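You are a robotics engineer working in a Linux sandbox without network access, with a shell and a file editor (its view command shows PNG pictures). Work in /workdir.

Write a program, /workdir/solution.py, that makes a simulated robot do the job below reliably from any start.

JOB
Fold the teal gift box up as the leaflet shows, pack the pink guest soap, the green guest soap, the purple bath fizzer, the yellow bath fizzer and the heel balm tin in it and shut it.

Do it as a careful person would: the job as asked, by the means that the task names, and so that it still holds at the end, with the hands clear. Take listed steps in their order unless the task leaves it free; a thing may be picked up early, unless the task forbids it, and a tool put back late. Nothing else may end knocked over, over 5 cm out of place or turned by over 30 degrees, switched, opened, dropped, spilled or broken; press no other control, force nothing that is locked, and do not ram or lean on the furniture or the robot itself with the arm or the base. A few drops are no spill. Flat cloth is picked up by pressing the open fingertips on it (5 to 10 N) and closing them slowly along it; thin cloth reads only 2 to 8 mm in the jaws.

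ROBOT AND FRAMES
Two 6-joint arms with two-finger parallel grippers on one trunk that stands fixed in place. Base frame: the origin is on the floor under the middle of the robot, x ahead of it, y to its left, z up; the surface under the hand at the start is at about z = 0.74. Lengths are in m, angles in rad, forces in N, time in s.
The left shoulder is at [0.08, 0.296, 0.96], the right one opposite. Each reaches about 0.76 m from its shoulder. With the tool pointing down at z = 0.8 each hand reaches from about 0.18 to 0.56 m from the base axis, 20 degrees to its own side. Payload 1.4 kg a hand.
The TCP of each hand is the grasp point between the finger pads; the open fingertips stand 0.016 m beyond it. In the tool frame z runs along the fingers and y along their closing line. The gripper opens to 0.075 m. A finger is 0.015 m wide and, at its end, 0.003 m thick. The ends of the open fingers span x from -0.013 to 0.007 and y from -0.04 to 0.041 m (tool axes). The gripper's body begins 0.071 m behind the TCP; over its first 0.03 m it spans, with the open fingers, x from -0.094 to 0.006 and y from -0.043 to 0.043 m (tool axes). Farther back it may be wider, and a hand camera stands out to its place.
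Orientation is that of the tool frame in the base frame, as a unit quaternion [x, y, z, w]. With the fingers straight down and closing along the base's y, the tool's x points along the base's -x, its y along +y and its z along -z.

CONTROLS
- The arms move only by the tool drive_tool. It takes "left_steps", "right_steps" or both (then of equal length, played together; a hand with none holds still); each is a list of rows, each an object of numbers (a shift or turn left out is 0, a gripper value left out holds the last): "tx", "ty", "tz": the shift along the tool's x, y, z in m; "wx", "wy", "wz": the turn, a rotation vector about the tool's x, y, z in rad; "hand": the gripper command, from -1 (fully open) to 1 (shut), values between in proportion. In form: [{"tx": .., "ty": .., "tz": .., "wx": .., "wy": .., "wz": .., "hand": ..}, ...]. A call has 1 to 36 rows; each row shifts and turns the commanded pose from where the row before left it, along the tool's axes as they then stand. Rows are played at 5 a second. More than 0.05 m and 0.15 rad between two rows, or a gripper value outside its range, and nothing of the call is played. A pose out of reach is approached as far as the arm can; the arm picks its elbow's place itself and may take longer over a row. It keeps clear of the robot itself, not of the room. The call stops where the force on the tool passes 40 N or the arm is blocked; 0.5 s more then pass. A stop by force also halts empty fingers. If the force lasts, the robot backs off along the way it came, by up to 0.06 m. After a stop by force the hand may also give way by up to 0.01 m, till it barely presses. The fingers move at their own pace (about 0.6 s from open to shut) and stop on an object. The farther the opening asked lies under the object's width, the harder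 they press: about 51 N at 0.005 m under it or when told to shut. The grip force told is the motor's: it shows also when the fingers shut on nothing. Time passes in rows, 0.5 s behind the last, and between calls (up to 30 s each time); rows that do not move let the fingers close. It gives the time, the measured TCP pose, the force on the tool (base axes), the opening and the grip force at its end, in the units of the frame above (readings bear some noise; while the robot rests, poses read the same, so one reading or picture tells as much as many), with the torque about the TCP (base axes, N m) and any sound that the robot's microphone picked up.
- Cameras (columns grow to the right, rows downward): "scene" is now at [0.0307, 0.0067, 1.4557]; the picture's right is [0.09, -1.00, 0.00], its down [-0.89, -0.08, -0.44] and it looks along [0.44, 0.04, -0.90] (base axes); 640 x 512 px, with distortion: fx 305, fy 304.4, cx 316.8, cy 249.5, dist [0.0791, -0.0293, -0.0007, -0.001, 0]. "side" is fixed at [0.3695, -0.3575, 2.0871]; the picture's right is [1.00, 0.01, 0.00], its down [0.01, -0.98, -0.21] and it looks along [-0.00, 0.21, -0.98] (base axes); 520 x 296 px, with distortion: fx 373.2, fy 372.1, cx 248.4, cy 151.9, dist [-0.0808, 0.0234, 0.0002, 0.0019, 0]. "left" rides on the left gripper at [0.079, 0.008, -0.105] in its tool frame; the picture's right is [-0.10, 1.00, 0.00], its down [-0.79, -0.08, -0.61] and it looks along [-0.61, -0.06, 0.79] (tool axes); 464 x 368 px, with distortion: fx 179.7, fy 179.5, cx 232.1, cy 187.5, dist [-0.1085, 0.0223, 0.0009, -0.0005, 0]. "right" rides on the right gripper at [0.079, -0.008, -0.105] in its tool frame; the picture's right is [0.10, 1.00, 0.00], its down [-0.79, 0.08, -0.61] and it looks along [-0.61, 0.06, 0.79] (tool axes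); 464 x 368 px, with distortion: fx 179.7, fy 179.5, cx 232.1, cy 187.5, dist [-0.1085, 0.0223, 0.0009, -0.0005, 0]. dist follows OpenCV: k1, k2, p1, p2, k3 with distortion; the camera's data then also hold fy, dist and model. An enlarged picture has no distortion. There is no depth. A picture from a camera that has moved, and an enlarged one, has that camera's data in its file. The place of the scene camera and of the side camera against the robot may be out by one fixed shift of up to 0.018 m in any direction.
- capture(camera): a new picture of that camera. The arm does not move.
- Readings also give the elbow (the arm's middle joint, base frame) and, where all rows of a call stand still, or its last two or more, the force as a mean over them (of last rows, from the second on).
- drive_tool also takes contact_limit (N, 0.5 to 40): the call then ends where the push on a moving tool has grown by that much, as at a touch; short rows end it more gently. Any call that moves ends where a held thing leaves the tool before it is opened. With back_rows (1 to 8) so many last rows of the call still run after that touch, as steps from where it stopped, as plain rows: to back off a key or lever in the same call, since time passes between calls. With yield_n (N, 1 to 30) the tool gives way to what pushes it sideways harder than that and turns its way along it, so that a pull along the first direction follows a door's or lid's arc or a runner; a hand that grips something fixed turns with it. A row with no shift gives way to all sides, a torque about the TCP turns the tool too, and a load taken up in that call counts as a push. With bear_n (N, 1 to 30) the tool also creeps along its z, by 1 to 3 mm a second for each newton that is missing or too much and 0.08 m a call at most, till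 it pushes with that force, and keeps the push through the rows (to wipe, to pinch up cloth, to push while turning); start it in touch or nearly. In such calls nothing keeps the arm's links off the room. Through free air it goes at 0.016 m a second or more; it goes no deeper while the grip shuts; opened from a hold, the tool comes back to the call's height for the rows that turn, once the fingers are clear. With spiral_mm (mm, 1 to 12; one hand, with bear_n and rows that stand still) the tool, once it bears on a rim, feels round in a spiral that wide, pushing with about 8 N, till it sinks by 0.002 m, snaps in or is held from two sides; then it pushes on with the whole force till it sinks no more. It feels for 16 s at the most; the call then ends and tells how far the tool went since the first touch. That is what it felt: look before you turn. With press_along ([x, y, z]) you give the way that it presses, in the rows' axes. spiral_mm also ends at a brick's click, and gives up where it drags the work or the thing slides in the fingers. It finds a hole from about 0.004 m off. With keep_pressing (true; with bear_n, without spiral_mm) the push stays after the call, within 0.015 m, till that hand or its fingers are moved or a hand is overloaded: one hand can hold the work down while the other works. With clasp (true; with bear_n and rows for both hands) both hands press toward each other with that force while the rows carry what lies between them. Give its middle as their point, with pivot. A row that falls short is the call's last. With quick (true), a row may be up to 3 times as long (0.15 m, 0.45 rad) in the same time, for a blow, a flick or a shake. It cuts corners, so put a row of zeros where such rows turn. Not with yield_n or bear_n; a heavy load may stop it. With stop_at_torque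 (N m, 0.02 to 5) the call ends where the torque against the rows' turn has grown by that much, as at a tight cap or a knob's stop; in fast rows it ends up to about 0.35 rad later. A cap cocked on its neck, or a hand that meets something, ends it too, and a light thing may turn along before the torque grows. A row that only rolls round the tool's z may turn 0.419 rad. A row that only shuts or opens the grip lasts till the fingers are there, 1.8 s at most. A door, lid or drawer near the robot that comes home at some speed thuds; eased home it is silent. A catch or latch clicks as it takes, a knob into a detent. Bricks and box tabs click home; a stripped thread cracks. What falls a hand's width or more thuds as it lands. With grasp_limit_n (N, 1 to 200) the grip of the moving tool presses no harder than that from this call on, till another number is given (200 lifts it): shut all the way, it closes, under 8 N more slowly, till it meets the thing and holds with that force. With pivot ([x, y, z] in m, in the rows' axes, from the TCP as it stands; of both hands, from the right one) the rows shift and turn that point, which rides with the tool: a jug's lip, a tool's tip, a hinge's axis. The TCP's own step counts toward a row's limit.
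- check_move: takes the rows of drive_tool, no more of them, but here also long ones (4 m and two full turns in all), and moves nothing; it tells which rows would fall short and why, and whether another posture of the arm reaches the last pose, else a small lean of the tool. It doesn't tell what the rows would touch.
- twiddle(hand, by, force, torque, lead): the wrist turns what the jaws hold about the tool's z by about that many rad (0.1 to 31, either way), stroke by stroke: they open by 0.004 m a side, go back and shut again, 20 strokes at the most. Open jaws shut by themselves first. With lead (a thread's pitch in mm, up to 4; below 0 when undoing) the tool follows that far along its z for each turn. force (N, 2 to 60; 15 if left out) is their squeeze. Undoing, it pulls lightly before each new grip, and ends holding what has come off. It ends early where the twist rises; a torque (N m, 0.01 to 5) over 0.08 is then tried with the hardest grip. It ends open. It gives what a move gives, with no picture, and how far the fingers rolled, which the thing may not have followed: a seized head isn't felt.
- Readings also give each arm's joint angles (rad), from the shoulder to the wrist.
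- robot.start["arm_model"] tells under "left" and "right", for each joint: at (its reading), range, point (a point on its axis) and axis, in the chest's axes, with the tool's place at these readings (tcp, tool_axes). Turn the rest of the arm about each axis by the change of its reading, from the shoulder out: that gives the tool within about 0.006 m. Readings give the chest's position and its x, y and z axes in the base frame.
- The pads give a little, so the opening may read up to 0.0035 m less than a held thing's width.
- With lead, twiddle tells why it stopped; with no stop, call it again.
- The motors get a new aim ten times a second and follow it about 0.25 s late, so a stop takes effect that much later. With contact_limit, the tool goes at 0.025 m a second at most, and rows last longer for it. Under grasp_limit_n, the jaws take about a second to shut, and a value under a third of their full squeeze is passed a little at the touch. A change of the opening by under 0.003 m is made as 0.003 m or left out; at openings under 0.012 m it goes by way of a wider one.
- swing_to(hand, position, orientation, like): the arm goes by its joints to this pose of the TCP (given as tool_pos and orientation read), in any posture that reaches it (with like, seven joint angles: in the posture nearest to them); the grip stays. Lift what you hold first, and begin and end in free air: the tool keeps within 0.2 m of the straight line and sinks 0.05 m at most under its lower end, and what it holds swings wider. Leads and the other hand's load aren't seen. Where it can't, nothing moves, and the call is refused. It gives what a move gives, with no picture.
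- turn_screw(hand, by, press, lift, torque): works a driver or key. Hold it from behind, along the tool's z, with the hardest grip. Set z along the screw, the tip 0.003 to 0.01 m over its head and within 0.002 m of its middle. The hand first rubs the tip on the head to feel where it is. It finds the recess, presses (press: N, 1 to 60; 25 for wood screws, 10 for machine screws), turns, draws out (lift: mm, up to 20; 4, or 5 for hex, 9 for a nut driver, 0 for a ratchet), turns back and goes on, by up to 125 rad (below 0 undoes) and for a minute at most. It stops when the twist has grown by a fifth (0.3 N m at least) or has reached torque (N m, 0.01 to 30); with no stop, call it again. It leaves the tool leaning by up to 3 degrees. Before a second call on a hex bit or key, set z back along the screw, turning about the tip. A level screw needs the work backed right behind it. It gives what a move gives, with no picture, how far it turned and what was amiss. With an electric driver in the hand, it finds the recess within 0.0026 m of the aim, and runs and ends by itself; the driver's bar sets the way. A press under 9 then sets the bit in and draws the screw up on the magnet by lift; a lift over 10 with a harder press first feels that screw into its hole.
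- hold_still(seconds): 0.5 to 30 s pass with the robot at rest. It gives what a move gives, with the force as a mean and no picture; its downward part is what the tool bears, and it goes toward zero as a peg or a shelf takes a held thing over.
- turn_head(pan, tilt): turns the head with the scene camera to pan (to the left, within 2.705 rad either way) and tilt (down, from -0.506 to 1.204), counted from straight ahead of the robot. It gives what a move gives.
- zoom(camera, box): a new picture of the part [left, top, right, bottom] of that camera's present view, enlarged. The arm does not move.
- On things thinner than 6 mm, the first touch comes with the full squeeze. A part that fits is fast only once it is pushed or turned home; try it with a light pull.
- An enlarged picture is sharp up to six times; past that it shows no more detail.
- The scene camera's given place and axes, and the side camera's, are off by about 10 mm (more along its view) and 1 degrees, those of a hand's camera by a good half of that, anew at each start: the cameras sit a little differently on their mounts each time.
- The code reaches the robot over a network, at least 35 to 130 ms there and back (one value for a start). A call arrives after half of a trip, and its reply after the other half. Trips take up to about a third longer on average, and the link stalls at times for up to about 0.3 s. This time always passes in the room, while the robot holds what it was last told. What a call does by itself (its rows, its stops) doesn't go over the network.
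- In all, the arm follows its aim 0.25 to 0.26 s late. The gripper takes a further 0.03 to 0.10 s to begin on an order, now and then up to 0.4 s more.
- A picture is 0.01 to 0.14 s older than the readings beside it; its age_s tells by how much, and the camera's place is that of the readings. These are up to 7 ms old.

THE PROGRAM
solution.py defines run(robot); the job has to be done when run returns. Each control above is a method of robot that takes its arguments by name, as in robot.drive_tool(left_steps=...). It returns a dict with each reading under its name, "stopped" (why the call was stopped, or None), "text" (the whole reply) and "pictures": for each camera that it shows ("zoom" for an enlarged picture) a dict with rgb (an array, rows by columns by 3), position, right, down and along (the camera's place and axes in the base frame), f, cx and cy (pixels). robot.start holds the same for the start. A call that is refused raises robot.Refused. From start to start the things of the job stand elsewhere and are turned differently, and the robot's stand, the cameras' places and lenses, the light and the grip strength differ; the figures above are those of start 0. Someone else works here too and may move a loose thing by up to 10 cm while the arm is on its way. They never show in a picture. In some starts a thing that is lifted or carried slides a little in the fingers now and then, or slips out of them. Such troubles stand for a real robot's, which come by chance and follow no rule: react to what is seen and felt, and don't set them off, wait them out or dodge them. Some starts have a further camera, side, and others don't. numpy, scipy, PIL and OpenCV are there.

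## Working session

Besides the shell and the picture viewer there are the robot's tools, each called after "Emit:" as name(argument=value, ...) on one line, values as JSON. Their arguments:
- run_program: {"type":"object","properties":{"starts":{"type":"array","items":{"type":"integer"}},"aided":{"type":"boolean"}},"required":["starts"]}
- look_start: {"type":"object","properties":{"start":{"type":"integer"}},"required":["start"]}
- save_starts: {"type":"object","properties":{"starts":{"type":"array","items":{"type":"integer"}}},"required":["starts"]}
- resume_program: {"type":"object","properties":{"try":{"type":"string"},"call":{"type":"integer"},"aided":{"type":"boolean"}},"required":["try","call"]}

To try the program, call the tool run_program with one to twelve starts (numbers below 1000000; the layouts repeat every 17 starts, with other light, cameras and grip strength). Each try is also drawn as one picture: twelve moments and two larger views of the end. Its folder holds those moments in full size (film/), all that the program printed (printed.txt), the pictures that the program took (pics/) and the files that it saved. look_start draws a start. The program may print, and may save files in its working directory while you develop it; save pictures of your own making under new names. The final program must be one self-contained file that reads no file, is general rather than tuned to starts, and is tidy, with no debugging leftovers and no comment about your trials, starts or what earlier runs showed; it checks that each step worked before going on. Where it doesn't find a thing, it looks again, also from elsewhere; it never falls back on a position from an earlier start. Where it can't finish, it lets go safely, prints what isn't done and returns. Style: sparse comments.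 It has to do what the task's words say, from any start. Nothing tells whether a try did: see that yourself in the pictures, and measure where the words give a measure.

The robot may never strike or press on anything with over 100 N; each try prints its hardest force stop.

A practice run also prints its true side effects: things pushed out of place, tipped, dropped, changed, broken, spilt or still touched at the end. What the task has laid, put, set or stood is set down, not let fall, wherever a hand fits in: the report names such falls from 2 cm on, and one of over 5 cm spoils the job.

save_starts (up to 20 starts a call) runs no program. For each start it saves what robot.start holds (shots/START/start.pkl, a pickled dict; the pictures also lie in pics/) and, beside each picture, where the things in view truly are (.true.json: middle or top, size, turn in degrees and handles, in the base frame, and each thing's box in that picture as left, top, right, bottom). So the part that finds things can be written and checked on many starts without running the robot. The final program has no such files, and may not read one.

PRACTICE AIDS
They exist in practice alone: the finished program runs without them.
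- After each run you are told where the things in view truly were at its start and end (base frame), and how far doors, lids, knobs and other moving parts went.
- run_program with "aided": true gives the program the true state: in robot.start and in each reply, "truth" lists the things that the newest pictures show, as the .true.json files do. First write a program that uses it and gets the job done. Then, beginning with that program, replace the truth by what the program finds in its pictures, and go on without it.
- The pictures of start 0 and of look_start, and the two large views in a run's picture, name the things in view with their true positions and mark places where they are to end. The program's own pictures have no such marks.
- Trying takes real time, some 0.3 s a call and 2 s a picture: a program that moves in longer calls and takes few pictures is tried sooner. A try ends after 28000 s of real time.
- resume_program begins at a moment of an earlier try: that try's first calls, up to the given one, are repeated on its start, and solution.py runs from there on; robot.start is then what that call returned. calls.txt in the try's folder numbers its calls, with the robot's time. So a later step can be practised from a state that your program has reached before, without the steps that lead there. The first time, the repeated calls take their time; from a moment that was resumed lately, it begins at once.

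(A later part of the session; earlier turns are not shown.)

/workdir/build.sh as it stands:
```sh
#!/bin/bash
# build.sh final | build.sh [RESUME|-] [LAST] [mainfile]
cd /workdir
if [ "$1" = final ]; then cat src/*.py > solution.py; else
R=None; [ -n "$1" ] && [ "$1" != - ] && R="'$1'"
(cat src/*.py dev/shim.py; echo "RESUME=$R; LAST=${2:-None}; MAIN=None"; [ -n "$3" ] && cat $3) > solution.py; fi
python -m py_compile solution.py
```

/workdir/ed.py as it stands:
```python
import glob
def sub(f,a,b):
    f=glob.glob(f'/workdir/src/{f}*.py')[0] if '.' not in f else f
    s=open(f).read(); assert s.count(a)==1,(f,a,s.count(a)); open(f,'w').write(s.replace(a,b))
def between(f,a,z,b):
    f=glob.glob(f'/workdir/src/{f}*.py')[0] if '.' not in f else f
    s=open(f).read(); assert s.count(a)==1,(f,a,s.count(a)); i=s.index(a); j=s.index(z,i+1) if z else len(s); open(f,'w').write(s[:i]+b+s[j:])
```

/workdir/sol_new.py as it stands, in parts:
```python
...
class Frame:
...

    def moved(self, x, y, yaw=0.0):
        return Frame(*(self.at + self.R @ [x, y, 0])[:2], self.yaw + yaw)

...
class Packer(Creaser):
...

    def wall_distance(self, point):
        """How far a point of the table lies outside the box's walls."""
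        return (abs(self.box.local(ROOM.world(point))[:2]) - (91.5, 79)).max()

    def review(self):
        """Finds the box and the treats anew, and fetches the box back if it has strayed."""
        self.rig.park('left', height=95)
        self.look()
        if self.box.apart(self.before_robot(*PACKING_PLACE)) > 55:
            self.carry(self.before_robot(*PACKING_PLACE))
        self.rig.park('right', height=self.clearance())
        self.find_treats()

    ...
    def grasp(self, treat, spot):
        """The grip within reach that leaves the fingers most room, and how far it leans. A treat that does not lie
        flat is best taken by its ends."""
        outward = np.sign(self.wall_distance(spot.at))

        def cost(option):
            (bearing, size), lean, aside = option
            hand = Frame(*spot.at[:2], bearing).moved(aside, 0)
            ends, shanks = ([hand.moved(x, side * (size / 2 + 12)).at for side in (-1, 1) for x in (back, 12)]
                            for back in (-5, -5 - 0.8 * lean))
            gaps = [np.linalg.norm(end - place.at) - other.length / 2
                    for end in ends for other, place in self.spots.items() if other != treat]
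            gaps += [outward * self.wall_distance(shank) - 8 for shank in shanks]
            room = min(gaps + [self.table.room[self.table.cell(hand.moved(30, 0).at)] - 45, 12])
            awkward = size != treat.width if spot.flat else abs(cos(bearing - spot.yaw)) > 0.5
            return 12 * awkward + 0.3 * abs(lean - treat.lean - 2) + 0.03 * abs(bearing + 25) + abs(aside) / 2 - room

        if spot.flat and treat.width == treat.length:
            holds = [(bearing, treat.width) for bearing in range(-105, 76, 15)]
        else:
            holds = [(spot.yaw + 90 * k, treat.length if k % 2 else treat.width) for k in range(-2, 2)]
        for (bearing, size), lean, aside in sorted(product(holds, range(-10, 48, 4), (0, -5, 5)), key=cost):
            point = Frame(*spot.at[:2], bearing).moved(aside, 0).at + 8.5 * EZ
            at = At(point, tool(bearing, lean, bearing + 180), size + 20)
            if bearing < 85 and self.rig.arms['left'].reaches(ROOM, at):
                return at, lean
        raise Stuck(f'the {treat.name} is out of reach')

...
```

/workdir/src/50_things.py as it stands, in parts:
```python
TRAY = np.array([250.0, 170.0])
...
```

View /tmp/m.png

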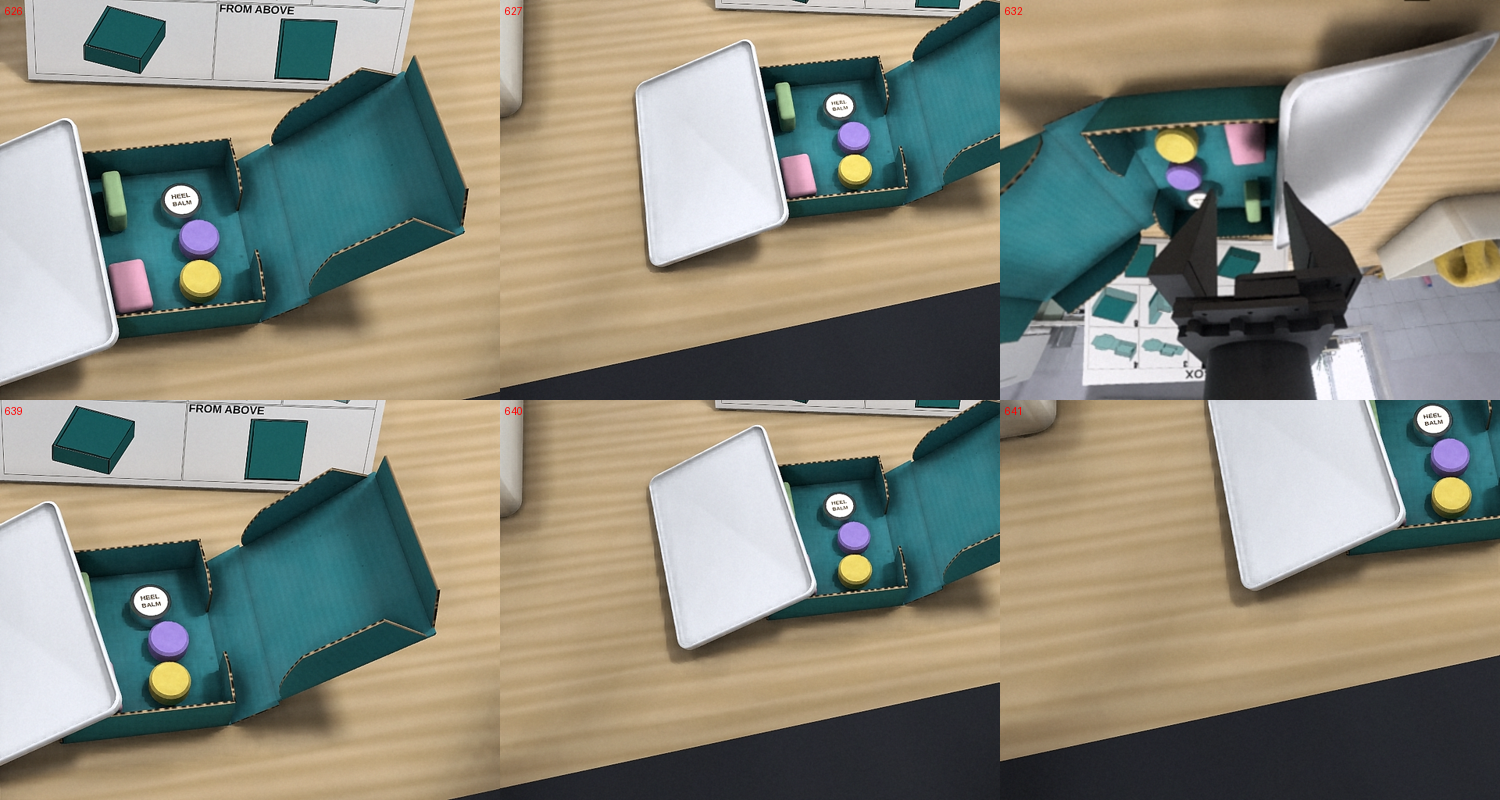

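```bash
cd /workdir; python - <<'E'
from ed import *
sub('10','''    def moved(self, x, y, yaw=0.0):''','''    def outside(self, half_size, point):
        """How far a point of the table lies outside an oblong round this place."""
        return (abs((point - self.at) @ self.R)[:2] - half_size).max()

    def moved(self, x, y, yaw=0.0):''')
between('85','    def wall_distance','    def review','''    def wall_distance(self, point):
        return self.box.outside((91.5, 79), point)

    def rim_distance(self, point):
        return self.tray.outside(TRAY / 2, point)

''')
sub('85','''        outward = np.sign(self.wall_distance(spot.at))
''','''        off_box, off_tray = np.sign([self.wall_distance(spot.at), self.rim_distance(spot.at)])
''')
sub('85','''            gaps += [outward * self.wall_distance(shank) - 8 for shank in shanks]
''','''            gaps += [off_box * self.wall_distance(shank) - 8 for shank in shanks]
            gaps += [3 * off_tray * self.rim_distance(end) for end in ends]
''')
E
grep -n "wall_distance" src/*.py dev/*.py | cut -c1-150; ./build.sh; (FINAL=1 python dry2.py 0 1 2 3 4 5 > /tmp/d1.txt 2>&1 & FINAL=1 python dry2.py 6 7 8 9 10 11 > /tmp/d2.txt 2>&1 & FINAL=1 python dry2.py 12 13 14 15 16 > /tmp/d3.txt 2>&1; wait); cat /tmp/d1.txt /tmp/d2.txt /tmp/d3.txt | cut -c1-330
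```

```text
src/85_packer.py:60:    def wall_distance(self, point):
src/85_packer.py:80:            return not spot, tries[treat] // 4, spot and self.wall_distance(spot.at) > 0
src/85_packer.py:89:            if self.wall_distance(spot.at) > -THICKNESS:
src/85_packer.py:107:        off_box, off_tray = np.sign([self.wall_distance(spot.at), self.rim_distance(spot.at)])
src/85_packer.py:116:            gaps += [off_box * self.wall_distance(shank) - 8 for shank in shanks]
bend_over:ns45>39 bend_over:nw45>39 0 392,179,0 749s  ['-30/26/62/0', '-30/18/60/0', '-30/18/60/0', '3/22/56/0', '3/14/56/0']
lift:ns48>46 wedge:ns48>46 bend_over:ns45>37 bend_over:nw45>39 1 517,20,2 784s  ['-30/26/62/0', '-30/18/60/0', '-30/18/60/0', '5/22/56/0', '5/18/56/0']
lift:ns48>46 wedge:ns48>46 bend_over:ns45>39 bend_over:nw45>39 2 392,129,0 739s  ['-30/26/62/0', '-30/18/60/0', '-30/18/60/0', '3/22/56/0', '3/14/56/0']
lift:fs55>47 wedge:fs55>53 bend_over:fs45>35 bend_over:ns45>39 bend_over:nw45>39 3 380,130,6 750s  ['-45/26/62/0', '-30/18/60/0', '-30/18/60/0', '9/22/56/0', '9/18/56/0']
bend_over:ns45>39 bend_over:nw45>39 4 392,129,0 739s  ['-30/26/62/0', '-30/18/60/0', '-30/18/60/0', '3/22/56/0', '3/14/56/0']
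lift:ns48>44 wedge:ns48>44 bend_over:ns45>35 bend_over:nw45>39 5 536,50,5 779s  ['-30/26/62/0', '-30/18/60/0', '-30/18/60/0', '8/22/56/0', '8/18/56/0']
lift:ns48>32 bend_over:ns45>21 bend_over:nw45>39 6 492,179,0 731s  ['-30/26/62/0', '-30/18/60/0', '-30/18/60/0', '3/22/56/0', '3/18/56/0']
lift:ns48>36 bend_over:ns45>27 bend_over:nw45>39 7 492,179,0 730s  ['-30/26/62/0', '-30/18/60/0', '-30/18/60/0', '3/22/56/0', '3/18/56/0']
wedge:ns48>46 bend_over:ns45>39 bend_over:nw45>39 8 442,29,0 777s  ['-30/26/62/0', '-30/18/60/0', '-30/18/60/0', '3/22/56/0', '3/18/56/0']
lift:ns48>34 bend_over:ns45>25 bend_over:nw45>39 9 492,229,0 732s  ['-30/26/62/0', '-30/18/60/0', '-30/18/60/0', '3/22/56/0', '3/18/56/0']
lift:ns48>40 wedge:ns48>38 bend_over:ns45>31 bend_over:nw45>39 10 477,68,2 776s  ['-30/26/62/0', '-30/18/60/0', '-30/18/60/0', '5/22/56/0', '5/18/56/0']
lift:ns48>46 wedge:ns48>46 bend_over:ns45>37 bend_over:nw45>39 11 392,229,0 742s  ['-30/26/62/0', '-30/18/60/0', '-30/18/60/0', '3/22/56/0', '3/14/56/0']
lift:ns48>40 wedge:ns48>38 bend_over:ns45>31 bend_over:nw45>39 12 492,79,0 775s  ['-30/26/62/0', '-30/18/60/0', '-30/18/60/0', '3/22/56/0', '3/18/56/0']
lift:fs55>47 wedge:fs55>53 bend_over:fs45>33 bend_over:ns45>39 bend_over:nw45>39 13 342,129,0 750s  ['-30/26/62/0', '-60/18/60/0', '-30/18/60/0', '3/22/56/0', '3/-2/56/0']
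lift:ns48>46 wedge:ns48>46 bend_over:ns45>39 bend_over:nw45>39 14 392,129,0 739s  ['-30/26/62/0', '-30/18/60/0', '-30/18/60/0', '3/22/56/0', '3/14/56/0']
lift:ns48>44 wedge:ns48>44 bend_over:ns45>35 bend_over:nw45>39 15 392,179,0 741s  ['-30/26/62/0', '-30/18/60/0', '-30/18/60/0', '3/22/56/0', '3/14/56/0']
bend_over:ns45>39 bend_over:nw45>39 16 390,130,-2 748s  ['-30/26/62/0', '-30/18/60/0', '-30/18/60/0', '1/22/56/0', '1/14/56/0']
```

```bash
cd /workdir; ./build.sh final; awk 'length>120' solution.py; python -c "import solution"; grep -n "open(" solution.py | head; rm -rf src_124; cp -r src src_124; cp solution.py sol_124.py
```

```text
(no output)
```

Emit:
run_program(starts=[1050,1053,1055,1056,1057,1059,1060,1061,1062,1063,1064,1066])

```text
start 1050: the program ran to its end; ended at 1124 s after 572 calls; force stops 1, the hardest at 40 N; side effects: none; picture: runs/124_start1050/film.png
truly, at the start (base frame, m): teal gift box middle [0.317, -0.194, 0.741], turned -158.0 degrees; pink guest soap middle [0.26, 0.17, 0.753], turned -87.0 degrees; teal gift box inside top [0.318, -0.195, 0.743], turned -158.0 degrees; green guest soap middle [0.342, 0.088, 0.753], turned -87.0 degrees; purple bath fizzer middle [0.26, 0.088, 0.753], turned -90.0 degrees; yellow bath fizzer middle [0.342, 0.17, 0.753], turned -90.0 degrees; heel balm tin middle [0.422, 0.13, 0.753], turned -90.0 degrees; teal gift box front wall middle [0.276, -0.095, 0.741], turned to -0.0 degrees (shut 90.0, open 0.0); teal gift box wall top middle [0.265, -0.068, 0.741], turned to -0.0 degrees (shut 90.0, open 0.0); teal gift box inner wall middle [0.255, -0.042, 0.741], turned to -0.0 degrees (shut 90.0, open 0.0); soap tray middle [0.34, 0.13, 0.745], turned -90.0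 degrees; teal gift box right front ear middle [0.168, -0.139, 0.741], turned to -0.0 degrees (shut 90.0, open 0.0); teal gift box left front ear middle [0.385, -0.05, 0.741], turned to -0.0 degrees (shut 90.0, open 0.0); teal gift box right side middle [0.209, -0.238, 0.741], turned to 0.0 degrees (shut 90.0, open 0.0); teal gift box left side middle [0.426, -0.149, 0.741], turned to 0.0 degrees (shut 90.0, open 0.0); teal gift box back wall middle [0.358, -0.293, 0.741], turned to -0.0 degrees (shut 90.0, open 0.0)
truly, at the end (base frame, m): teal gift box middle [0.397, -0.076, 0.741], turned -179.0 degrees; pink guest soap middle [0.362, -0.049, 0.752], turned -89.0 degrees; teal gift box inside top [0.397, -0.077, 0.743], turned -179.0 degrees; green guest soap middle [0.429, -0.046, 0.752], turned -89.0 degrees; purple bath fizzer middle [0.397, -0.11, 0.752], turned -59.0 degrees; yellow bath fizzer middle [0.344, -0.102, 0.752], turned -89.0 degrees; heel balm tin middle [0.447, -0.1, 0.752], turned -89.0 degrees; soap tray middle [0.34, 0.13, 0.745], turned -90.0 degrees; yellow t-shirt middle [0.609, 0.35, 0.782], its own corners (two of the hem, then the upper outer ends) [[0.609, 0.423, 0.745], [0.623, 0.35, 0.745], [0.516, 0.296, 0.745], [0.694, 0.399, 0.745]], the middle of its top edge [0.6, 0.27, 0.751], 19% lying open; small washing basket middle [0.61, 0.35, 0.782], turned -180.0 degrees; teal gift box wall top middle [0.395, 0.003, 0.792], turned to 91.1 degrees (shut 90.0, open 0.0); teal gift box right front ear middle [0.333, 0.001, 0.767], turned to 89.6 degrees (shut 90.0, open 0.0); teal gift box front wall middle [0.395, 0.006, 0.767], turned to 89.4 degrees (shut 90.0, open 0.0); teal gift box inner wall middle [0.395, -0.001, 0.767], turned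 to 88.2 degrees (shut 90.0, open 0.0); teal gift box lid flap middle [0.395, -0.005, 0.765], turned to 85.9 degrees (shut 90.0, open 0.0); teal gift box left front ear middle [0.457, 0.004, 0.767], turned to 89.6 degrees (shut 90.0, open 0.0)
truly, parts that move: teal gift box front wall turns from 90 (shut) to 0 (open) degrees: -0 at the start, -0.1 to 90.8 on the way, 89.4 at the end; teal gift box wall top turns from 90 (shut) to 0 (open) degrees: -0 at the start, -0.3 to 96.1 on the way, 91.1 at the end; teal gift box inner wall turns from 90 (shut) to 0 (open) degrees: -0 at the start, -0 to 107.8 on the way, 88.2 at the end; teal gift box right front ear turns from 90 (shut) to 0 (open) degrees: -0 at the start, -21 to 150.5 on the way, 89.6 at the end; teal gift box left front ear turns from 90 (shut) to 0 (open) degrees: -0 at the start, -11.3 to 149.4 on the way, 89.6 at the end; teal gift box right side turns from 90 (shut) to 0 (open) degrees: 0 at the start, 0 to 145.8 on the way, 89.6 at the end; teal gift box left side turns from 90 (shut) to 0 (open) degrees: 0 at the start, 0 to 141.9 on the way, 90.1 at the end; teal gift box back wall turns from 90 (shut) to 0 (open) degrees: -0 at the start, -0.3 to 90.5 on the way, 88.5 at the end
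The box is folded, packed and shut.

start 1053: the program ran to its end; ended at 1153 s after 581 calls; force stops 0; side effects: none; picture: runs/124_start1053/film.png
truly, at the start (base frame, m): teal gift box middle [0.395, -0.282, 0.741], turned 162.0 degrees; pink guest soap middle [0.309, 0.175, 0.753], turned -89.0 degrees; teal gift box inside top [0.395, -0.284, 0.743], turned 162.0 degrees; green guest soap middle [0.388, 0.089, 0.753], turned -89.0 degrees; purple bath fizzer middle [0.306, 0.093, 0.753], turned -92.0 degrees; yellow bath fizzer middle [0.391, 0.171, 0.753], turned -92.0 degrees; heel balm tin middle [0.469, 0.128, 0.753], turned -92.0 degrees; soap tray middle [0.387, 0.131, 0.745], turned -92.0 degrees; teal gift box right front ear middle [0.316, -0.144, 0.741], turned to -0.0 degrees (shut 90.0, open 0.0); teal gift box right side middle [0.284, -0.246, 0.741], turned to 0.0 degrees (shut 90.0, open 0.0); teal gift box front wall middle [0.428, -0.18, 0.741], turned to -0.0 degrees (shut 90.0, open 0.0); teal gift box wall top middle [0.437, -0.152, 0.741], turned to -0.0 degrees (shut 90.0, open 0.0); teal gift box inner wall middle [0.445, -0.125, 0.741], turned to -0.0 degrees (shut 90.0, open 0.0); teal gift box right back ear middle [0.252, -0.348, 0.741], turned to 0.0 degrees (shut 90.0, open 0.0); teal gift box left front ear middle [0.539, -0.215, 0.741], turned to -0.0 degrees (shut 90.0, open 0.0); teal gift box back wall middle [0.363, -0.384, 0.741], turned to -0.0 degrees (shut 90.0, open 0.0)
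truly, at the end (base frame, m): teal gift box middle [0.395, -0.09, 0.741], turned -179.0 degrees; pink guest soap middle [0.355, -0.065, 0.752], turned -88.0 degrees; green guest soap middle [0.432, -0.057, 0.752], turned -89.0 degrees; purple bath fizzer middle [0.393, -0.125, 0.752], turned -91.0 degrees; yellow bath fizzer middle [0.34, -0.115, 0.752], turned -91.0 degrees; heel balm tin middle [0.441, -0.114, 0.752], turned -91.0 degrees; soap tray middle [0.388, 0.131, 0.745], turned -92.0 degrees; yellow t-shirt middle [0.659, 0.35, 0.782], its own corners (two of the hem, then the upper outer ends) [[0.659, 0.423, 0.745], [0.673, 0.35, 0.745], [0.566, 0.296, 0.745], [0.744, 0.399, 0.745]], the middle of its top edge [0.65, 0.27, 0.751], 19% lying open; teal gift box wall top middle [0.393, -0.011, 0.792], turned to 92.1 degrees (shut 90.0, open 0.0); small washing basket middle [0.66, 0.35, 0.782], turned -180.0 degrees; teal gift box front wall middle [0.393, -0.008, 0.767], turned to 89.4 degrees (shut 90.0, open 0.0); teal gift box inner wall middle [0.393, -0.015, 0.767], turned to 87.1 degrees (shut 90.0, open 0.0); teal gift box right back ear middle [0.333, -0.17, 0.767], turned to 89.5 degrees (shut 90.0, open 0.0); teal gift box lid flap middle [0.393, -0.02, 0.765], turned to 85.0 degrees (shut 90.0, open 0.0); teal gift box back wall middle [0.396, -0.173, 0.767], turned to 87.7 degrees (shut 90.0, open 0.0); teal gift box left front ear middle [0.455, -0.01, 0.767], turned to 89.6 degrees (shut 90.0, open 0.0)
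truly, parts that move: teal gift box right front ear turns from 90 (shut) to 0 (open) degrees: -0 at the start, -6.5 to 149.3 on the way, 89.6 at the end; teal gift box right side turns from 90 (shut) to 0 (open) degrees: 0 at the start, 0 to 139 on the way, 89.7 at the end; teal gift box front wall turns from 90 (shut) to 0 (open) degrees: -0 at the start, -0.1 to 90.9 on the way, 89.4 at the end; teal gift box wall top turns from 90 (shut) to 0 (open) degrees: -0 at the start, -0.8 to 97.1 on the way, 92.1 at the end; teal gift box inner wall turns from 90 (shut) to 0 (open) degrees: -0 at the start, -0 to 109.8 on the way, 87.1 at the end; teal gift box right back ear turns from 90 (shut) to 0 (open) degrees: 0 at the start, -6.6 to 149.4 on the way, 89.5 at the end; teal gift box left front ear turns from 90 (shut) to 0 (open) degrees: -0 at the start, -16 to 149.2 on the way, 89.6 at the end; teal gift box back wall turns from 90 (shut) to 0 (open) degrees: -0 at the start, -0.6 to 90.5 on the way, 87.7 at the end
The box is folded, packed and shut.

start 1055: the program ran to its end; ended at 1147 s after 560 calls; force stops 0; side effects: none; picture: runs/124_start1055/film.png
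truly, at the start (base frame, m): teal gift box middle [0.427, -0.32, 0.741], turned 178.0 degrees; pink guest soap middle [0.6, -0.019, 0.753], turned 95.0 degrees; teal gift box inside top [0.427, -0.322, 0.743], turned 178.0 degrees; green guest soap middle [0.516, 0.061, 0.753], turned 95.0 degrees; purple bath fizzer middle [0.598, 0.063, 0.753], turned 92.0 degrees; yellow bath fizzer middle [0.518, -0.021, 0.753], turned 92.0 degrees; heel balm tin middle [0.437, 0.017, 0.753], turned 92.0 degrees; teal gift box right side middle [0.31, -0.315, 0.741], turned to 0.0 degrees (shut 90.0, open 0.0); teal gift box right front ear middle [0.315, -0.208, 0.741], turned to -0.0 degrees (shut 90.0, open 0.0); teal gift box front wall middle [0.432, -0.213, 0.741], turned to -0.0 degrees (shut 90.0, open 0.0); teal gift box wall top middle [0.433, -0.184, 0.741], turned to -0.0 degrees (shut 90.0, open 0.0); teal gift box right back ear middle [0.306, -0.422, 0.741], turned to 0.0 degrees (shut 90.0, open 0.0); teal gift box inner wall middle [0.434, -0.156, 0.741], turned to -0.0 degrees (shut 90.0, open 0.0); teal gift box back wall middle [0.423, -0.427, 0.741], turned to -0.0 degrees (shut 90.0, open 0.0); teal gift box left side middle [0.544, -0.325, 0.741], turned to 0.0 degrees (shut 90.0, open 0.0); teal gift box left front ear middle [0.548, -0.218, 0.741], turned to -0.0 degrees (shut 90.0, open 0.0)
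truly, at the end (base frame, m): teal gift box middle [0.398, -0.166, 0.741], turned -179.0 degrees; pink guest soap middle [0.359, -0.134, 0.752], turned 89.0 degrees; teal gift box inside top [0.398, -0.167, 0.743], turned -179.0 degrees; green guest soap middle [0.432, -0.13, 0.752], turned 94.0 degrees; purple bath fizzer middle [0.395, -0.208, 0.752], turned 92.0 degrees; yellow bath fizzer middle [0.342, -0.193, 0.752], turned 86.0 degrees; heel balm tin middle [0.45, -0.192, 0.752], turned 94.0 degrees; teal gift box right back ear middle [0.336, -0.245, 0.767], turned to 89.5 degrees (shut 90.0, open 0.0); teal gift box back wall middle [0.399, -0.248, 0.767], turned to 89.0 degrees (shut 90.0, open 0.0); teal gift box left back ear middle [0.462, -0.243, 0.767], turned to 89.6 degrees (shut 90.0, open 0.0); soap tray middle [0.514, 0.021, 0.745], turned 91.0 degrees; yellow t-shirt middle [0.709, 0.261, 0.782], its own corners (two of the hem, then the upper outer ends) [[0.713, 0.334, 0.745], [0.723, 0.261, 0.745], [0.612, 0.213, 0.745], [0.796, 0.305, 0.745]], the middle of its top edge [0.694, 0.182, 0.751], 19% lying open; small washing basket middle [0.709, 0.261, 0.782], turned 176.0 degrees
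truly, parts that move: teal gift box right side turns from 90 (shut) to 0 (open) degrees: 0 at the start, 0 to 142.8 on the way, 89.4 at the end; teal gift box right front ear turns from 90 (shut) to 0 (open) degrees: -0 at the start, -13.9 to 149.2 on the way, 89.6 at the end; teal gift box front wall turns from 90 (shut) to 0 (open) degrees: -0 at the start, -0.1 to 90.7 on the way, 89.4 at the end; teal gift box wall top turns from 90 (shut) to 0 (open) degrees: -0 at the start, -0.6 to 99.4 on the way, 90.3 at the end; teal gift box right back ear turns from 90 (shut) to 0 (open) degrees: 0 at the start, -14.1 to 149.1 on the way, 89.5 at the end; teal gift box inner wall turns from 90 (shut) to 0 (open) degrees: -0 at the start, -0 to 110.2 on the way, 88.9 at the end; teal gift box back wall turns from 90 (shut) to 0 (open) degrees: -0 at the start, -0.2 to 90.5 on the way, 89 at the end; teal gift box left side turns from 90 (shut) to 0 (open) degrees: 0 at the start, 0 to 144.1 on the way, 90.6 at the end
The box is folded, packed and shut.

start 1056: the program ran to its end; ended at 1052 s after 528 calls; force stops 0; side effects: none; picture: runs/124_start1056/film.png
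truly, at the start (base frame, m): teal gift box middle [0.42, -0.166, 0.741], turned 169.0 degrees; pink guest soap middle [0.31, 0.17, 0.753], turned -87.0 degrees; teal gift box inside top [0.42, -0.167, 0.743], turned 169.0 degrees; green guest soap middle [0.392, 0.088, 0.753], turned -87.0 degrees; purple bath fizzer middle [0.31, 0.088, 0.753], turned -90.0 degrees; yellow bath fizzer middle [0.392, 0.17, 0.753], turned -90.0 degrees; heel balm tin middle [0.472, 0.13, 0.753], turned -90.0 degrees; soap tray middle [0.39, 0.13, 0.745], turned -90.0 degrees; teal gift box right front ear middle [0.325, -0.039, 0.741], turned to -0.0 degrees (shut 90.0, open 0.0); teal gift box right side middle [0.305, -0.144, 0.741], turned to 0.0 degrees (shut 90.0, open 0.0); teal gift box inner wall middle [0.45, -0.004, 0.741], turned to -0.0 degrees (shut 90.0, open 0.0); teal gift box front wall middle [0.44, -0.06, 0.741], turned to -0.0 degrees (shut 90.0, open 0.0); teal gift box wall top middle [0.445, -0.032, 0.741], turned to -0.0 degrees (shut 90.0, open 0.0); teal gift box right back ear middle [0.286, -0.249, 0.741], turned to 0.0 degrees (shut 90.0, open 0.0); teal gift box back wall middle [0.4, -0.271, 0.741], turned to -0.0 degrees (shut 90.0, open 0.0); teal gift box left front ear middle [0.555, -0.081, 0.741], turned to -0.0 degrees (shut 90.0, open 0.0)
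truly, at the end (base frame, m): teal gift box middle [0.395, -0.091, 0.741], turned -178.0 degrees; pink guest soap middle [0.358, -0.064, 0.752], turned -87.0 degrees; teal gift box inside top [0.395, -0.093, 0.743], turned -178.0 degrees; green guest soap middle [0.428, -0.061, 0.752], turned -87.0 degrees; purple bath fizzer middle [0.397, -0.126, 0.752], turned -88.0 degrees; yellow bath fizzer middle [0.344, -0.118, 0.752], turned -89.0 degrees; heel balm tin middle [0.446, -0.115, 0.752], turned -86.0 degrees; soap tray middle [0.39, 0.13, 0.745], turned -90.0 degrees; yellow t-shirt middle [0.659, 0.349, 0.782], its own corners (two of the hem, then the upper outer ends) [[0.659, 0.423, 0.745], [0.673, 0.35, 0.745], [0.566, 0.296, 0.745], [0.744, 0.399, 0.745]], the middle of its top edge [0.65, 0.27, 0.751], 19% lying open; teal gift box wall top middle [0.393, -0.012, 0.793], turned to 90.3 degrees (shut 90.0, open 0.0); teal gift box right front ear middle [0.33, -0.015, 0.767], turned to 89.6 degrees (shut 90.0, open 0.0); small washing basket middle [0.66, 0.35, 0.782], turned 180.0 degrees; teal gift box front wall middle [0.393, -0.009, 0.767], turned to 89.4 degrees (shut 90.0, open 0.0); teal gift box inner wall middle [0.393, -0.016, 0.767], turned to 88.9 degrees (shut 90.0, open 0.0); teal gift box lid flap middle [0.393, -0.02, 0.765], turned to 86.6 degrees (shut 90.0, open 0.0); teal gift box right back ear middle [0.335, -0.171, 0.767], turned to 89.5 degrees (shut 90.0, open 0.0)
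truly, parts that move: teal gift box right front ear turns from 90 (shut) to 0 (open) degrees: -0 at the start, -15.1 to 149.2 on the way, 89.6 at the end; teal gift box right side turns from 90 (shut) to 0 (open) degrees: 0 at the start, 0 to 143.5 on the way, 89.5 at the end; teal gift box inner wall turns from 90 (shut) to 0 (open) degrees: -0 at the start, -0 to 108.8 on the way, 88.9 at the end; teal gift box front wall turns from 90 (shut) to 0 (open) degrees: -0 at the start, -0.1 to 90.8 on the way, 89.4 at the end; teal gift box wall top turns from 90 (shut) to 0 (open) degrees: -0 at the start, -0.6 to 96.1 on the way, 90.3 at the end; teal gift box right back ear turns from 90 (shut) to 0 (open) degrees: 0 at the start, -15.3 to 147.2 on the way, 89.5 at the end; teal gift box back wall turns from 90 (shut) to 0 (open) degrees: -0 at the start, -1.2 to 90.5 on the way, 89.1 at the end; teal gift box left front ear turns from 90 (shut) to 0 (open) degrees: -0 at the start, -23.1 to 146.4 on the way, 89.6 at the end
The box is folded, packed and shut.

start 1057: the program ran to its end; ended at 1141 s after 566 calls; force stops 1, the hardest at 40 N; side effects: none; picture: runs/124_start1057/film.png
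truly, at the start (base frame, m): teal gift box middle [0.299, -0.21, 0.741], turned 177.0 degrees; pink guest soap middle [0.466, 0.097, 0.753], turned 99.0 degrees; teal gift box inside top [0.299, -0.212, 0.743], turned 177.0 degrees; green guest soap middle [0.376, 0.17, 0.753], turned 99.0 degrees; purple bath fizzer middle [0.458, 0.179, 0.753], turned 96.0 degrees; yellow bath fizzer middle [0.385, 0.089, 0.753], turned 96.0 degrees; heel balm tin middle [0.301, 0.12, 0.753], turned 96.0 degrees; teal gift box front wall middle [0.305, -0.103, 0.741], turned to -0.0 degrees (shut 90.0, open 0.0); teal gift box left front ear middle [0.422, -0.11, 0.741], turned to -0.0 degrees (shut 90.0, open 0.0); teal gift box left side middle [0.416, -0.217, 0.741], turned to 0.0 degrees (shut 90.0, open 0.0); teal gift box wall top middle [0.307, -0.074, 0.741], turned to -0.0 degrees (shut 90.0, open 0.0); teal gift box inner wall middle [0.309, -0.046, 0.741], turned to -0.0 degrees (shut 90.0, open 0.0); soap tray middle [0.383, 0.129, 0.745], turned 96.0 degrees; teal gift box left back ear middle [0.41, -0.324, 0.741], turned to 0.0 degrees (shut 90.0, open 0.0); teal gift box back wall middle [0.293, -0.317, 0.741], turned to -0.0 degrees (shut 90.0, open 0.0); teal gift box right front ear middle [0.189, -0.096, 0.741], turned to -0.0 degrees (shut 90.0, open 0.0)
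truly, at the end (base frame, m): teal gift box middle [0.395, -0.087, 0.741], turned -179.0 degrees; pink guest soap middle [0.356, -0.059, 0.752], turned 91.0 degrees; green guest soap middle [0.43, -0.058, 0.752], turned 92.0 degrees; purple bath fizzer middle [0.395, -0.122, 0.752], turned 96.0 degrees; yellow bath fizzer middle [0.347, -0.114, 0.752], turned 97.0 degrees; heel balm tin middle [0.446, -0.112, 0.752], turned 112.0 degrees; soap tray middle [0.383, 0.129, 0.745], turned 96.0 degrees; yellow t-shirt middle [0.609, 0.349, 0.782], its own corners (two of the hem, then the upper outer ends) [[0.609, 0.423, 0.745], [0.623, 0.35, 0.745], [0.516, 0.296, 0.745], [0.694, 0.399, 0.745]], the middle of its top edge [0.6, 0.27, 0.751], 19% lying open; small washing basket middle [0.61, 0.35, 0.782], turned 180.0 degrees; teal gift box wall top middle [0.393, -0.009, 0.792], turned to 92.3 degrees (shut 90.0, open 0.0); teal gift box right front ear middle [0.331, -0.01, 0.767], turned to 89.6 degrees (shut 90.0, open 0.0); teal gift box front wall middle [0.393, -0.005, 0.767], turned to 89.4 degrees (shut 90.0, open 0.0); teal gift box inner wall middle [0.393, -0.012, 0.767], turned to 86.9 degrees (shut 90.0, open 0.0); teal gift box lid flap middle [0.393, -0.017, 0.765], turned to 85.1 degrees (shut 90.0, open 0.0); teal gift box left front ear middle [0.455, -0.007, 0.767], turned to 89.6 degrees (shut 90.0, open 0.0); teal gift box right back ear middle [0.333, -0.167, 0.767], turned to 89.5 degrees (shut 90.0, open 0.0)
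truly, parts that move: teal gift box front wall turns from 90 (shut) to 0 (open) degrees: -0 at the start, -0.1 to 90.8 on the way, 89.4 at the end; teal gift box left front ear turns from 90 (shut) to 0 (open) degrees: -0 at the start, -13.5 to 150.4 on the way, 89.6 at the end; teal gift box left side turns from 90 (shut) to 0 (open) degrees: 0 at the start, 0 to 142.7 on the way, 89.7 at the end; teal gift box wall top turns from 90 (shut) to 0 (open) degrees: -0 at the start, -0.3 to 96.9 on the way, 92.3 at the end; teal gift box inner wall turns from 90 (shut) to 0 (open) degrees: -0 at the start, -0 to 107.8 on the way, 86.9 at the end; teal gift box left back ear turns from 90 (shut) to 0 (open) degrees: 0 at the start, -13.7 to 146.2 on the way, 89.5 at the end; teal gift box back wall turns from 90 (shut) to 0 (open) degrees: -0 at the start, -0.5 to 90.5 on the way, 87.7 at the end; teal gift box right front ear turns from 90 (shut) to 0 (open) degrees: -0 at the start, -6.6 to 150.4 on the way, 89.6 at the end
The box is folded, packed and shut.

start 1059: the program ran to its end; ended at 1176 s after 585 calls; force stops 0; side effects: none; picture: runs/124_start1059/film.png
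truly, at the start (base frame, m): teal gift box middle [0.442, -0.243, 0.741], turned 174.0 degrees; pink guest soap middle [0.451, 0.084, 0.753], turned -82.0 degrees; teal gift box inside top [0.441, -0.245, 0.743], turned 174.0 degrees; green guest soap middle [0.54, 0.01, 0.753], turned -82.0 degrees; purple bath fizzer middle [0.458, 0.002, 0.753], turned -85.0 degrees; yellow bath fizzer middle [0.532, 0.091, 0.753], turned -85.0 degrees; heel balm tin middle [0.616, 0.059, 0.753], turned -85.0 degrees; teal gift box right front ear middle [0.336, -0.124, 0.741], turned to -0.0 degrees (shut 90.0, open 0.0); teal gift box right side middle [0.325, -0.231, 0.741], turned to 0.0 degrees (shut 90.0, open 0.0); teal gift box front wall middle [0.453, -0.136, 0.741], turned to -0.0 degrees (shut 90.0, open 0.0); teal gift box wall top middle [0.456, -0.107, 0.741], turned to -0.0 degrees (shut 90.0, open 0.0); teal gift box inner wall middle [0.458, -0.079, 0.741], turned to -0.0 degrees (shut 90.0, open 0.0); teal gift box right back ear middle [0.314, -0.337, 0.741], turned to 0.0 degrees (shut 90.0, open 0.0); teal gift box back wall middle [0.43, -0.35, 0.741], turned to -0.0 degrees (shut 90.0, open 0.0); teal gift box left front ear middle [0.569, -0.148, 0.741], turned to -0.0 degrees (shut 90.0, open 0.0); teal gift box left side middle [0.558, -0.255, 0.741], turned to 0.0 degrees (shut 90.0, open 0.0)
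truly, at the end (base frame, m): teal gift box middle [0.398, -0.142, 0.741], turned -179.0 degrees; pink guest soap middle [0.362, -0.111, 0.752], turned -91.0 degrees; teal gift box inside top [0.398, -0.144, 0.743], turned -179.0 degrees; green guest soap middle [0.432, -0.108, 0.752], turned -87.0 degrees; purple bath fizzer middle [0.396, -0.185, 0.752], turned -84.0 degrees; yellow bath fizzer middle [0.343, -0.173, 0.752], turned -86.0 degrees; heel balm tin middle [0.448, -0.167, 0.752], turned -80.0 degrees; teal gift box right back ear middle [0.336, -0.222, 0.767], turned to 89.5 degrees (shut 90.0, open 0.0); teal gift box back wall middle [0.399, -0.225, 0.767], turned to 87.7 degrees (shut 90.0, open 0.0); soap tray middle [0.53, 0.054, 0.745], turned -85.0 degrees; teal gift box left back ear middle [0.462, -0.22, 0.767], turned to 89.5 degrees (shut 90.0, open 0.0)
truly, parts that move: teal gift box right front ear turns from 90 (shut) to 0 (open) degrees: -0 at the start, -11.6 to 149.3 on the way, 89.6 at the end; teal gift box right side turns from 90 (shut) to 0 (open) degrees: 0 at the start, 0 to 141.8 on the way, 89.6 at the end; teal gift box front wall turns from 90 (shut) to 0 (open) degrees: -0 at the start, -0.1 to 90.8 on the way, 89.4 at the end; teal gift box wall top turns from 90 (shut) to 0 (open) degrees: -0 at the start, -0.8 to 94.2 on the way, 91.5 at the end; teal gift box inner wall turns from 90 (shut) to 0 (open) degrees: -0 at the start, -0 to 108.2 on the way, 87.7 at the end; teal gift box right back ear turns from 90 (shut) to 0 (open) degrees: 0 at the start, -11.9 to 146.9 on the way, 89.5 at the end; teal gift box back wall turns from 90 (shut) to 0 (open) degrees: -0 at the start, -0.2 to 90.5 on the way, 87.7 at the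 end; teal gift box left front ear turns from 90 (shut) to 0 (open) degrees: -0 at the start, -24.7 to 145.1 on the way, 89.6 at the end
The box is folded, packed and shut.

start 1060: the program ran to its end; ended at 887 s after 437 calls; force stops 0; side effects: none; picture: runs/124_start1060/film.png
truly, at the start (base frame, m): teal gift box middle [0.485, -0.113, 0.741], turned -159.0 degrees; pink guest soap middle [0.41, 0.22, 0.753], turned -87.0 degrees; teal gift box inside top [0.486, -0.114, 0.743], turned -159.0 degrees; green guest soap middle [0.492, 0.138, 0.753], turned -87.0 degrees; purple bath fizzer middle [0.41, 0.138, 0.753], turned -90.0 degrees; yellow bath fizzer middle [0.492, 0.22, 0.753], turned -90.0 degrees; heel balm tin middle [0.572, 0.18, 0.753], turned -90.0 degrees; teal gift box right front ear middle [0.337, -0.055, 0.741], turned to -0.0 degrees (shut 90.0, open 0.0); teal gift box right side middle [0.376, -0.155, 0.741], turned to 0.0 degrees (shut 90.0, open 0.0); soap tray middle [0.49, 0.18, 0.745], turned -90.0 degrees; teal gift box front wall middle [0.446, -0.013, 0.741], turned to -0.0 degrees (shut 90.0, open 0.0); teal gift box inner wall middle [0.425, 0.04, 0.741], turned to -0.0 degrees (shut 90.0, open 0.0); teal gift box wall top middle [0.436, 0.014, 0.741], turned to -0.0 degrees (shut 90.0, open 0.0); teal gift box right back ear middle [0.415, -0.255, 0.741], turned to 0.0 degrees (shut 90.0, open 0.0); teal gift box back wall middle [0.524, -0.213, 0.741], turned to -0.0 degrees (shut 90.0, open 0.0); teal gift box left front ear middle [0.555, 0.03, 0.741], turned to -0.0 degrees (shut 90.0, open 0.0)
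truly, at the end (base frame, m): teal gift box middle [0.457, -0.439, 0.742], turned 149.0 degrees; pink guest soap middle [0.41, 0.221, 0.753], turned -87.0 degrees; teal gift box inside top [0.456, -0.441, 0.743], turned 149.0 degrees; green guest soap middle [0.492, 0.139, 0.753], turned -87.0 degrees; purple bath fizzer middle [0.41, 0.139, 0.753], turned -90.0 degrees; yellow bath fizzer middle [0.492, 0.221, 0.753], turned -90.0 degrees; heel balm tin middle [0.572, 0.182, 0.753], turned -90.0 degrees; teal gift box right lid wing middle [0.257, -0.568, 0.742], turned to 0.2 degrees (shut 90.0, open 0.0); teal gift box lid middle [0.35, -0.619, 0.741], turned to 0.0 degrees (shut 90.0, open 0.0); teal gift box right back ear middle [0.362, -0.476, 0.767], turned to 86.1 degrees (shut 90.0, open 0.0); teal gift box back wall middle [0.402, -0.531, 0.742], turned to -0.0 degrees (shut 90.0, open 0.0); teal gift box lid flap middle [0.301, -0.703, 0.742], turned to 0.1 degrees (shut 90.0, open 0.0); teal gift box left back ear middle [0.47, -0.54, 0.767], turned to 86.2 degrees (shut 90.0, open 0.0); teal gift box left lid wing middle [0.441, -0.676, 0.742], turned to 0.2 degrees (shut 90.0, open 0.0); teal gift box right side middle [0.378, -0.392, 0.767], turned to 89.8 degrees (shut 90.0, open 0.0); teal gift box left side middle [0.536, -0.486, 0.767], turned to 89.8 degrees (shut 90.0, open 0.0)
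truly, parts that move: teal gift box right front ear turns from 90 (shut) to 0 (open) degrees: -0 at the start, -6.2 to 149.1 on the way, 89.6 at the end; teal gift box right side turns from 90 (shut) to 0 (open) degrees: 0 at the start, 0 to 138.9 on the way, 89.8 at the end; teal gift box front wall turns from 90 (shut) to 0 (open) degrees: -0 at the start, -0.1 to 91.1 on the way, 89.5 at the end; teal gift box inner wall turns from 90 (shut) to 0 (open) degrees: -0 at the start, -0 to 108.4 on the way, 84.4 at the end; teal gift box wall top turns from 90 (shut) to 0 (open) degrees: -0 at the start, -0.5 to 97.2 on the way, 94.8 at the end; teal gift box right back ear turns from 90 (shut) to 0 (open) degrees: 0 at the start, -6.3 to 149.1 on the way, 86.1 at the end; teal gift box back wall turns from 90 (shut) to 0 (open) degrees: -0 at the start, -0.6 to 0.2 on the way, -0 at the end; teal gift box left front ear turns from 90 (shut) to 0 (open) degrees: -0 at the start, -10.1 to 148.6 on the way, 89.6 at the end
Stopped: the far wing does not stay up. Not done: fold the lid's wings and flap up; raise the back wall; pack the treats; shut the lid; put the tray back.

start 1061: the program ran to its end; ended at 1073 s after 551 calls; force stops 0; side effects: none; picture: runs/124_start1061/film.png
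truly, at the start (base frame, m): teal gift box middle [0.474, -0.176, 0.741], turned -172.0 degrees; pink guest soap middle [0.41, 0.22, 0.753], turned -87.0 degrees; teal gift box inside top [0.474, -0.177, 0.743], turned -172.0 degrees; green guest soap middle [0.492, 0.138, 0.753], turned -87.0 degrees; purple bath fizzer middle [0.41, 0.138, 0.753], turned -90.0 degrees; yellow bath fizzer middle [0.492, 0.22, 0.753], turned -90.0 degrees; heel balm tin middle [0.572, 0.18, 0.753], turned -90.0 degrees; teal gift box right front ear middle [0.342, -0.087, 0.741], turned to -0.0 degrees (shut 90.0, open 0.0); teal gift box right side middle [0.358, -0.193, 0.741], turned to 0.0 degrees (shut 90.0, open 0.0); teal gift box front wall middle [0.458, -0.069, 0.741], turned to -0.0 degrees (shut 90.0, open 0.0); teal gift box wall top middle [0.454, -0.041, 0.741], turned to -0.0 degrees (shut 90.0, open 0.0); teal gift box inner wall middle [0.449, -0.013, 0.741], turned to -0.0 degrees (shut 90.0, open 0.0); teal gift box right back ear middle [0.374, -0.298, 0.741], turned to 0.0 degrees (shut 90.0, open 0.0); teal gift box left front ear middle [0.574, -0.052, 0.741], turned to -0.0 degrees (shut 90.0, open 0.0); teal gift box back wall middle [0.49, -0.282, 0.741], turned to -0.0 degrees (shut 90.0, open 0.0); teal gift box left side middle [0.59, -0.158, 0.741], turned to 0.0 degrees (shut 90.0, open 0.0)
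truly, at the end (base frame, m): teal gift box middle [0.399, -0.091, 0.741], turned 180.0 degrees; pink guest soap middle [0.36, -0.063, 0.752], turned -90.0 degrees; teal gift box inside top [0.399, -0.093, 0.743], turned 180.0 degrees; green guest soap middle [0.433, -0.064, 0.752], turned -90.0 degrees; purple bath fizzer middle [0.398, -0.126, 0.752], turned -88.0 degrees; yellow bath fizzer middle [0.342, -0.114, 0.752], turned -89.0 degrees; heel balm tin middle [0.448, -0.117, 0.752], turned -89.0 degrees; soap tray middle [0.49, 0.18, 0.745], turned -90.0 degrees; teal gift box wall top middle [0.399, -0.012, 0.792], turned to 92.1 degrees (shut 90.0, open 0.0); teal gift box front wall middle [0.399, -0.009, 0.767], turned to 89.4 degrees (shut 90.0, open 0.0); teal gift box inner wall middle [0.399, -0.016, 0.767], turned to 87.1 degrees (shut 90.0, open 0.0); teal gift box lid flap middle [0.399, -0.021, 0.766], turned to 85.3 degrees (shut 90.0, open 0.0); teal gift box left front ear middle [0.461, -0.013, 0.767], turned to 89.6 degrees (shut 90.0, open 0.0); teal gift box right back ear middle [0.335, -0.169, 0.767], turned to 89.5 degrees (shut 90.0, open 0.0)
truly, parts that move: teal gift box right front ear turns from 90 (shut) to 0 (open) degrees: -0 at the start, -8.1 to 150.2 on the way, 89.6 at the end; teal gift box right side turns from 90 (shut) to 0 (open) degrees: 0 at the start, 0 to 140.1 on the way, 89.7 at the end; teal gift box front wall turns from 90 (shut) to 0 (open) degrees: -0 at the start, -0.1 to 91.1 on the way, 89.4 at the end; teal gift box wall top turns from 90 (shut) to 0 (open) degrees: -0 at the start, -0.4 to 97.1 on the way, 92.1 at the end; teal gift box inner wall turns from 90 (shut) to 0 (open) degrees: -0 at the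 start, -0 to 107.7 on the way, 87.1 at the end; teal gift box right back ear turns from 90 (shut) to 0 (open) degrees: 0 at the start, -8.4 to 149.1 on the way, 89.5 at the end; teal gift box left front ear turns from 90 (shut) to 0 (open) degrees: -0 at the start, -15.7 to 150.4 on the way, 89.6 at the end; teal gift box back wall turns from 90 (shut) to 0 (open) degrees: -0 at the start, -0.3 to 90.5 on the way, 87.7 at the end
The box is folded, packed and shut.

start 1062: the program ran to its end; ended at 1142 s after 590 calls; force stops 0; side effects: none; picture: runs/124_start1062/film.png
truly, at the start (base frame, m): teal gift box middle [0.42, -0.257, 0.741], turned 175.0 degrees; pink guest soap middle [0.36, 0.07, 0.753], turned -87.0 degrees; teal gift box inside top [0.42, -0.259, 0.743], turned 175.0 degrees; green guest soap middle [0.442, -0.012, 0.753], turned -87.0 degrees; purple bath fizzer middle [0.36, -0.012, 0.753], turned -90.0 degrees; yellow bath fizzer middle [0.442, 0.07, 0.753], turned -90.0 degrees; heel balm tin middle [0.522, 0.03, 0.753], turned -90.0 degrees; teal gift box right side middle [0.304, -0.246, 0.741], turned to 0.0 degrees (shut 90.0, open 0.0); teal gift box right front ear middle [0.314, -0.139, 0.741], turned to -0.0 degrees (shut 90.0, open 0.0); soap tray middle [0.44, 0.03, 0.745], turned -90.0 degrees; teal gift box front wall middle [0.43, -0.15, 0.741], turned to -0.0 degrees (shut 90.0, open 0.0); teal gift box wall top middle [0.433, -0.121, 0.741], turned to -0.0 degrees (shut 90.0, open 0.0); teal gift box inner wall middle [0.435, -0.093, 0.741], turned to -0.0 degrees (shut 90.0, open 0.0); teal gift box right back ear middle [0.294, -0.353, 0.741], turned to 0.0 degrees (shut 90.0, open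 0.0); teal gift box back wall middle [0.411, -0.364, 0.741], turned to -0.0 degrees (shut 90.0, open 0.0); teal gift box left side middle [0.537, -0.268, 0.741], turned to 0.0 degrees (shut 90.0, open 0.0)
truly, at the end (base frame, m): teal gift box middle [0.398, -0.154, 0.741], turned -180.0 degrees; pink guest soap middle [0.36, -0.127, 0.752], turned -89.0 degrees; teal gift box inside top [0.398, -0.156, 0.743], turned -180.0 degrees; green guest soap middle [0.43, -0.125, 0.752], turned -90.0 degrees; purple bath fizzer middle [0.395, -0.191, 0.752], turned -88.0 degrees; yellow bath fizzer middle [0.346, -0.183, 0.752], turned -89.0 degrees; heel balm tin middle [0.445, -0.179, 0.752], turned -88.0 degrees; teal gift box right back ear middle [0.335, -0.233, 0.767], turned to 89.5 degrees (shut 90.0, open 0.0); teal gift box back wall middle [0.399, -0.237, 0.767], turned to 88.6 degrees (shut 90.0, open 0.0); soap tray middle [0.439, 0.034, 0.745], turned -90.0 degrees; teal gift box left back ear middle [0.461, -0.232, 0.767], turned to 89.5 degrees (shut 90.0, open 0.0); teal gift box right lid wing middle [0.315, -0.159, 0.77], turned to 101.7 degrees (shut 90.0, open 0.0); teal gift box right side middle [0.306, -0.155, 0.767], turned to 89.6 degrees (shut 90.0, open 0.0); teal gift box lid middle [0.398, -0.161, 0.789], turned to 93.9 degrees (shut 90.0, open 0.0)
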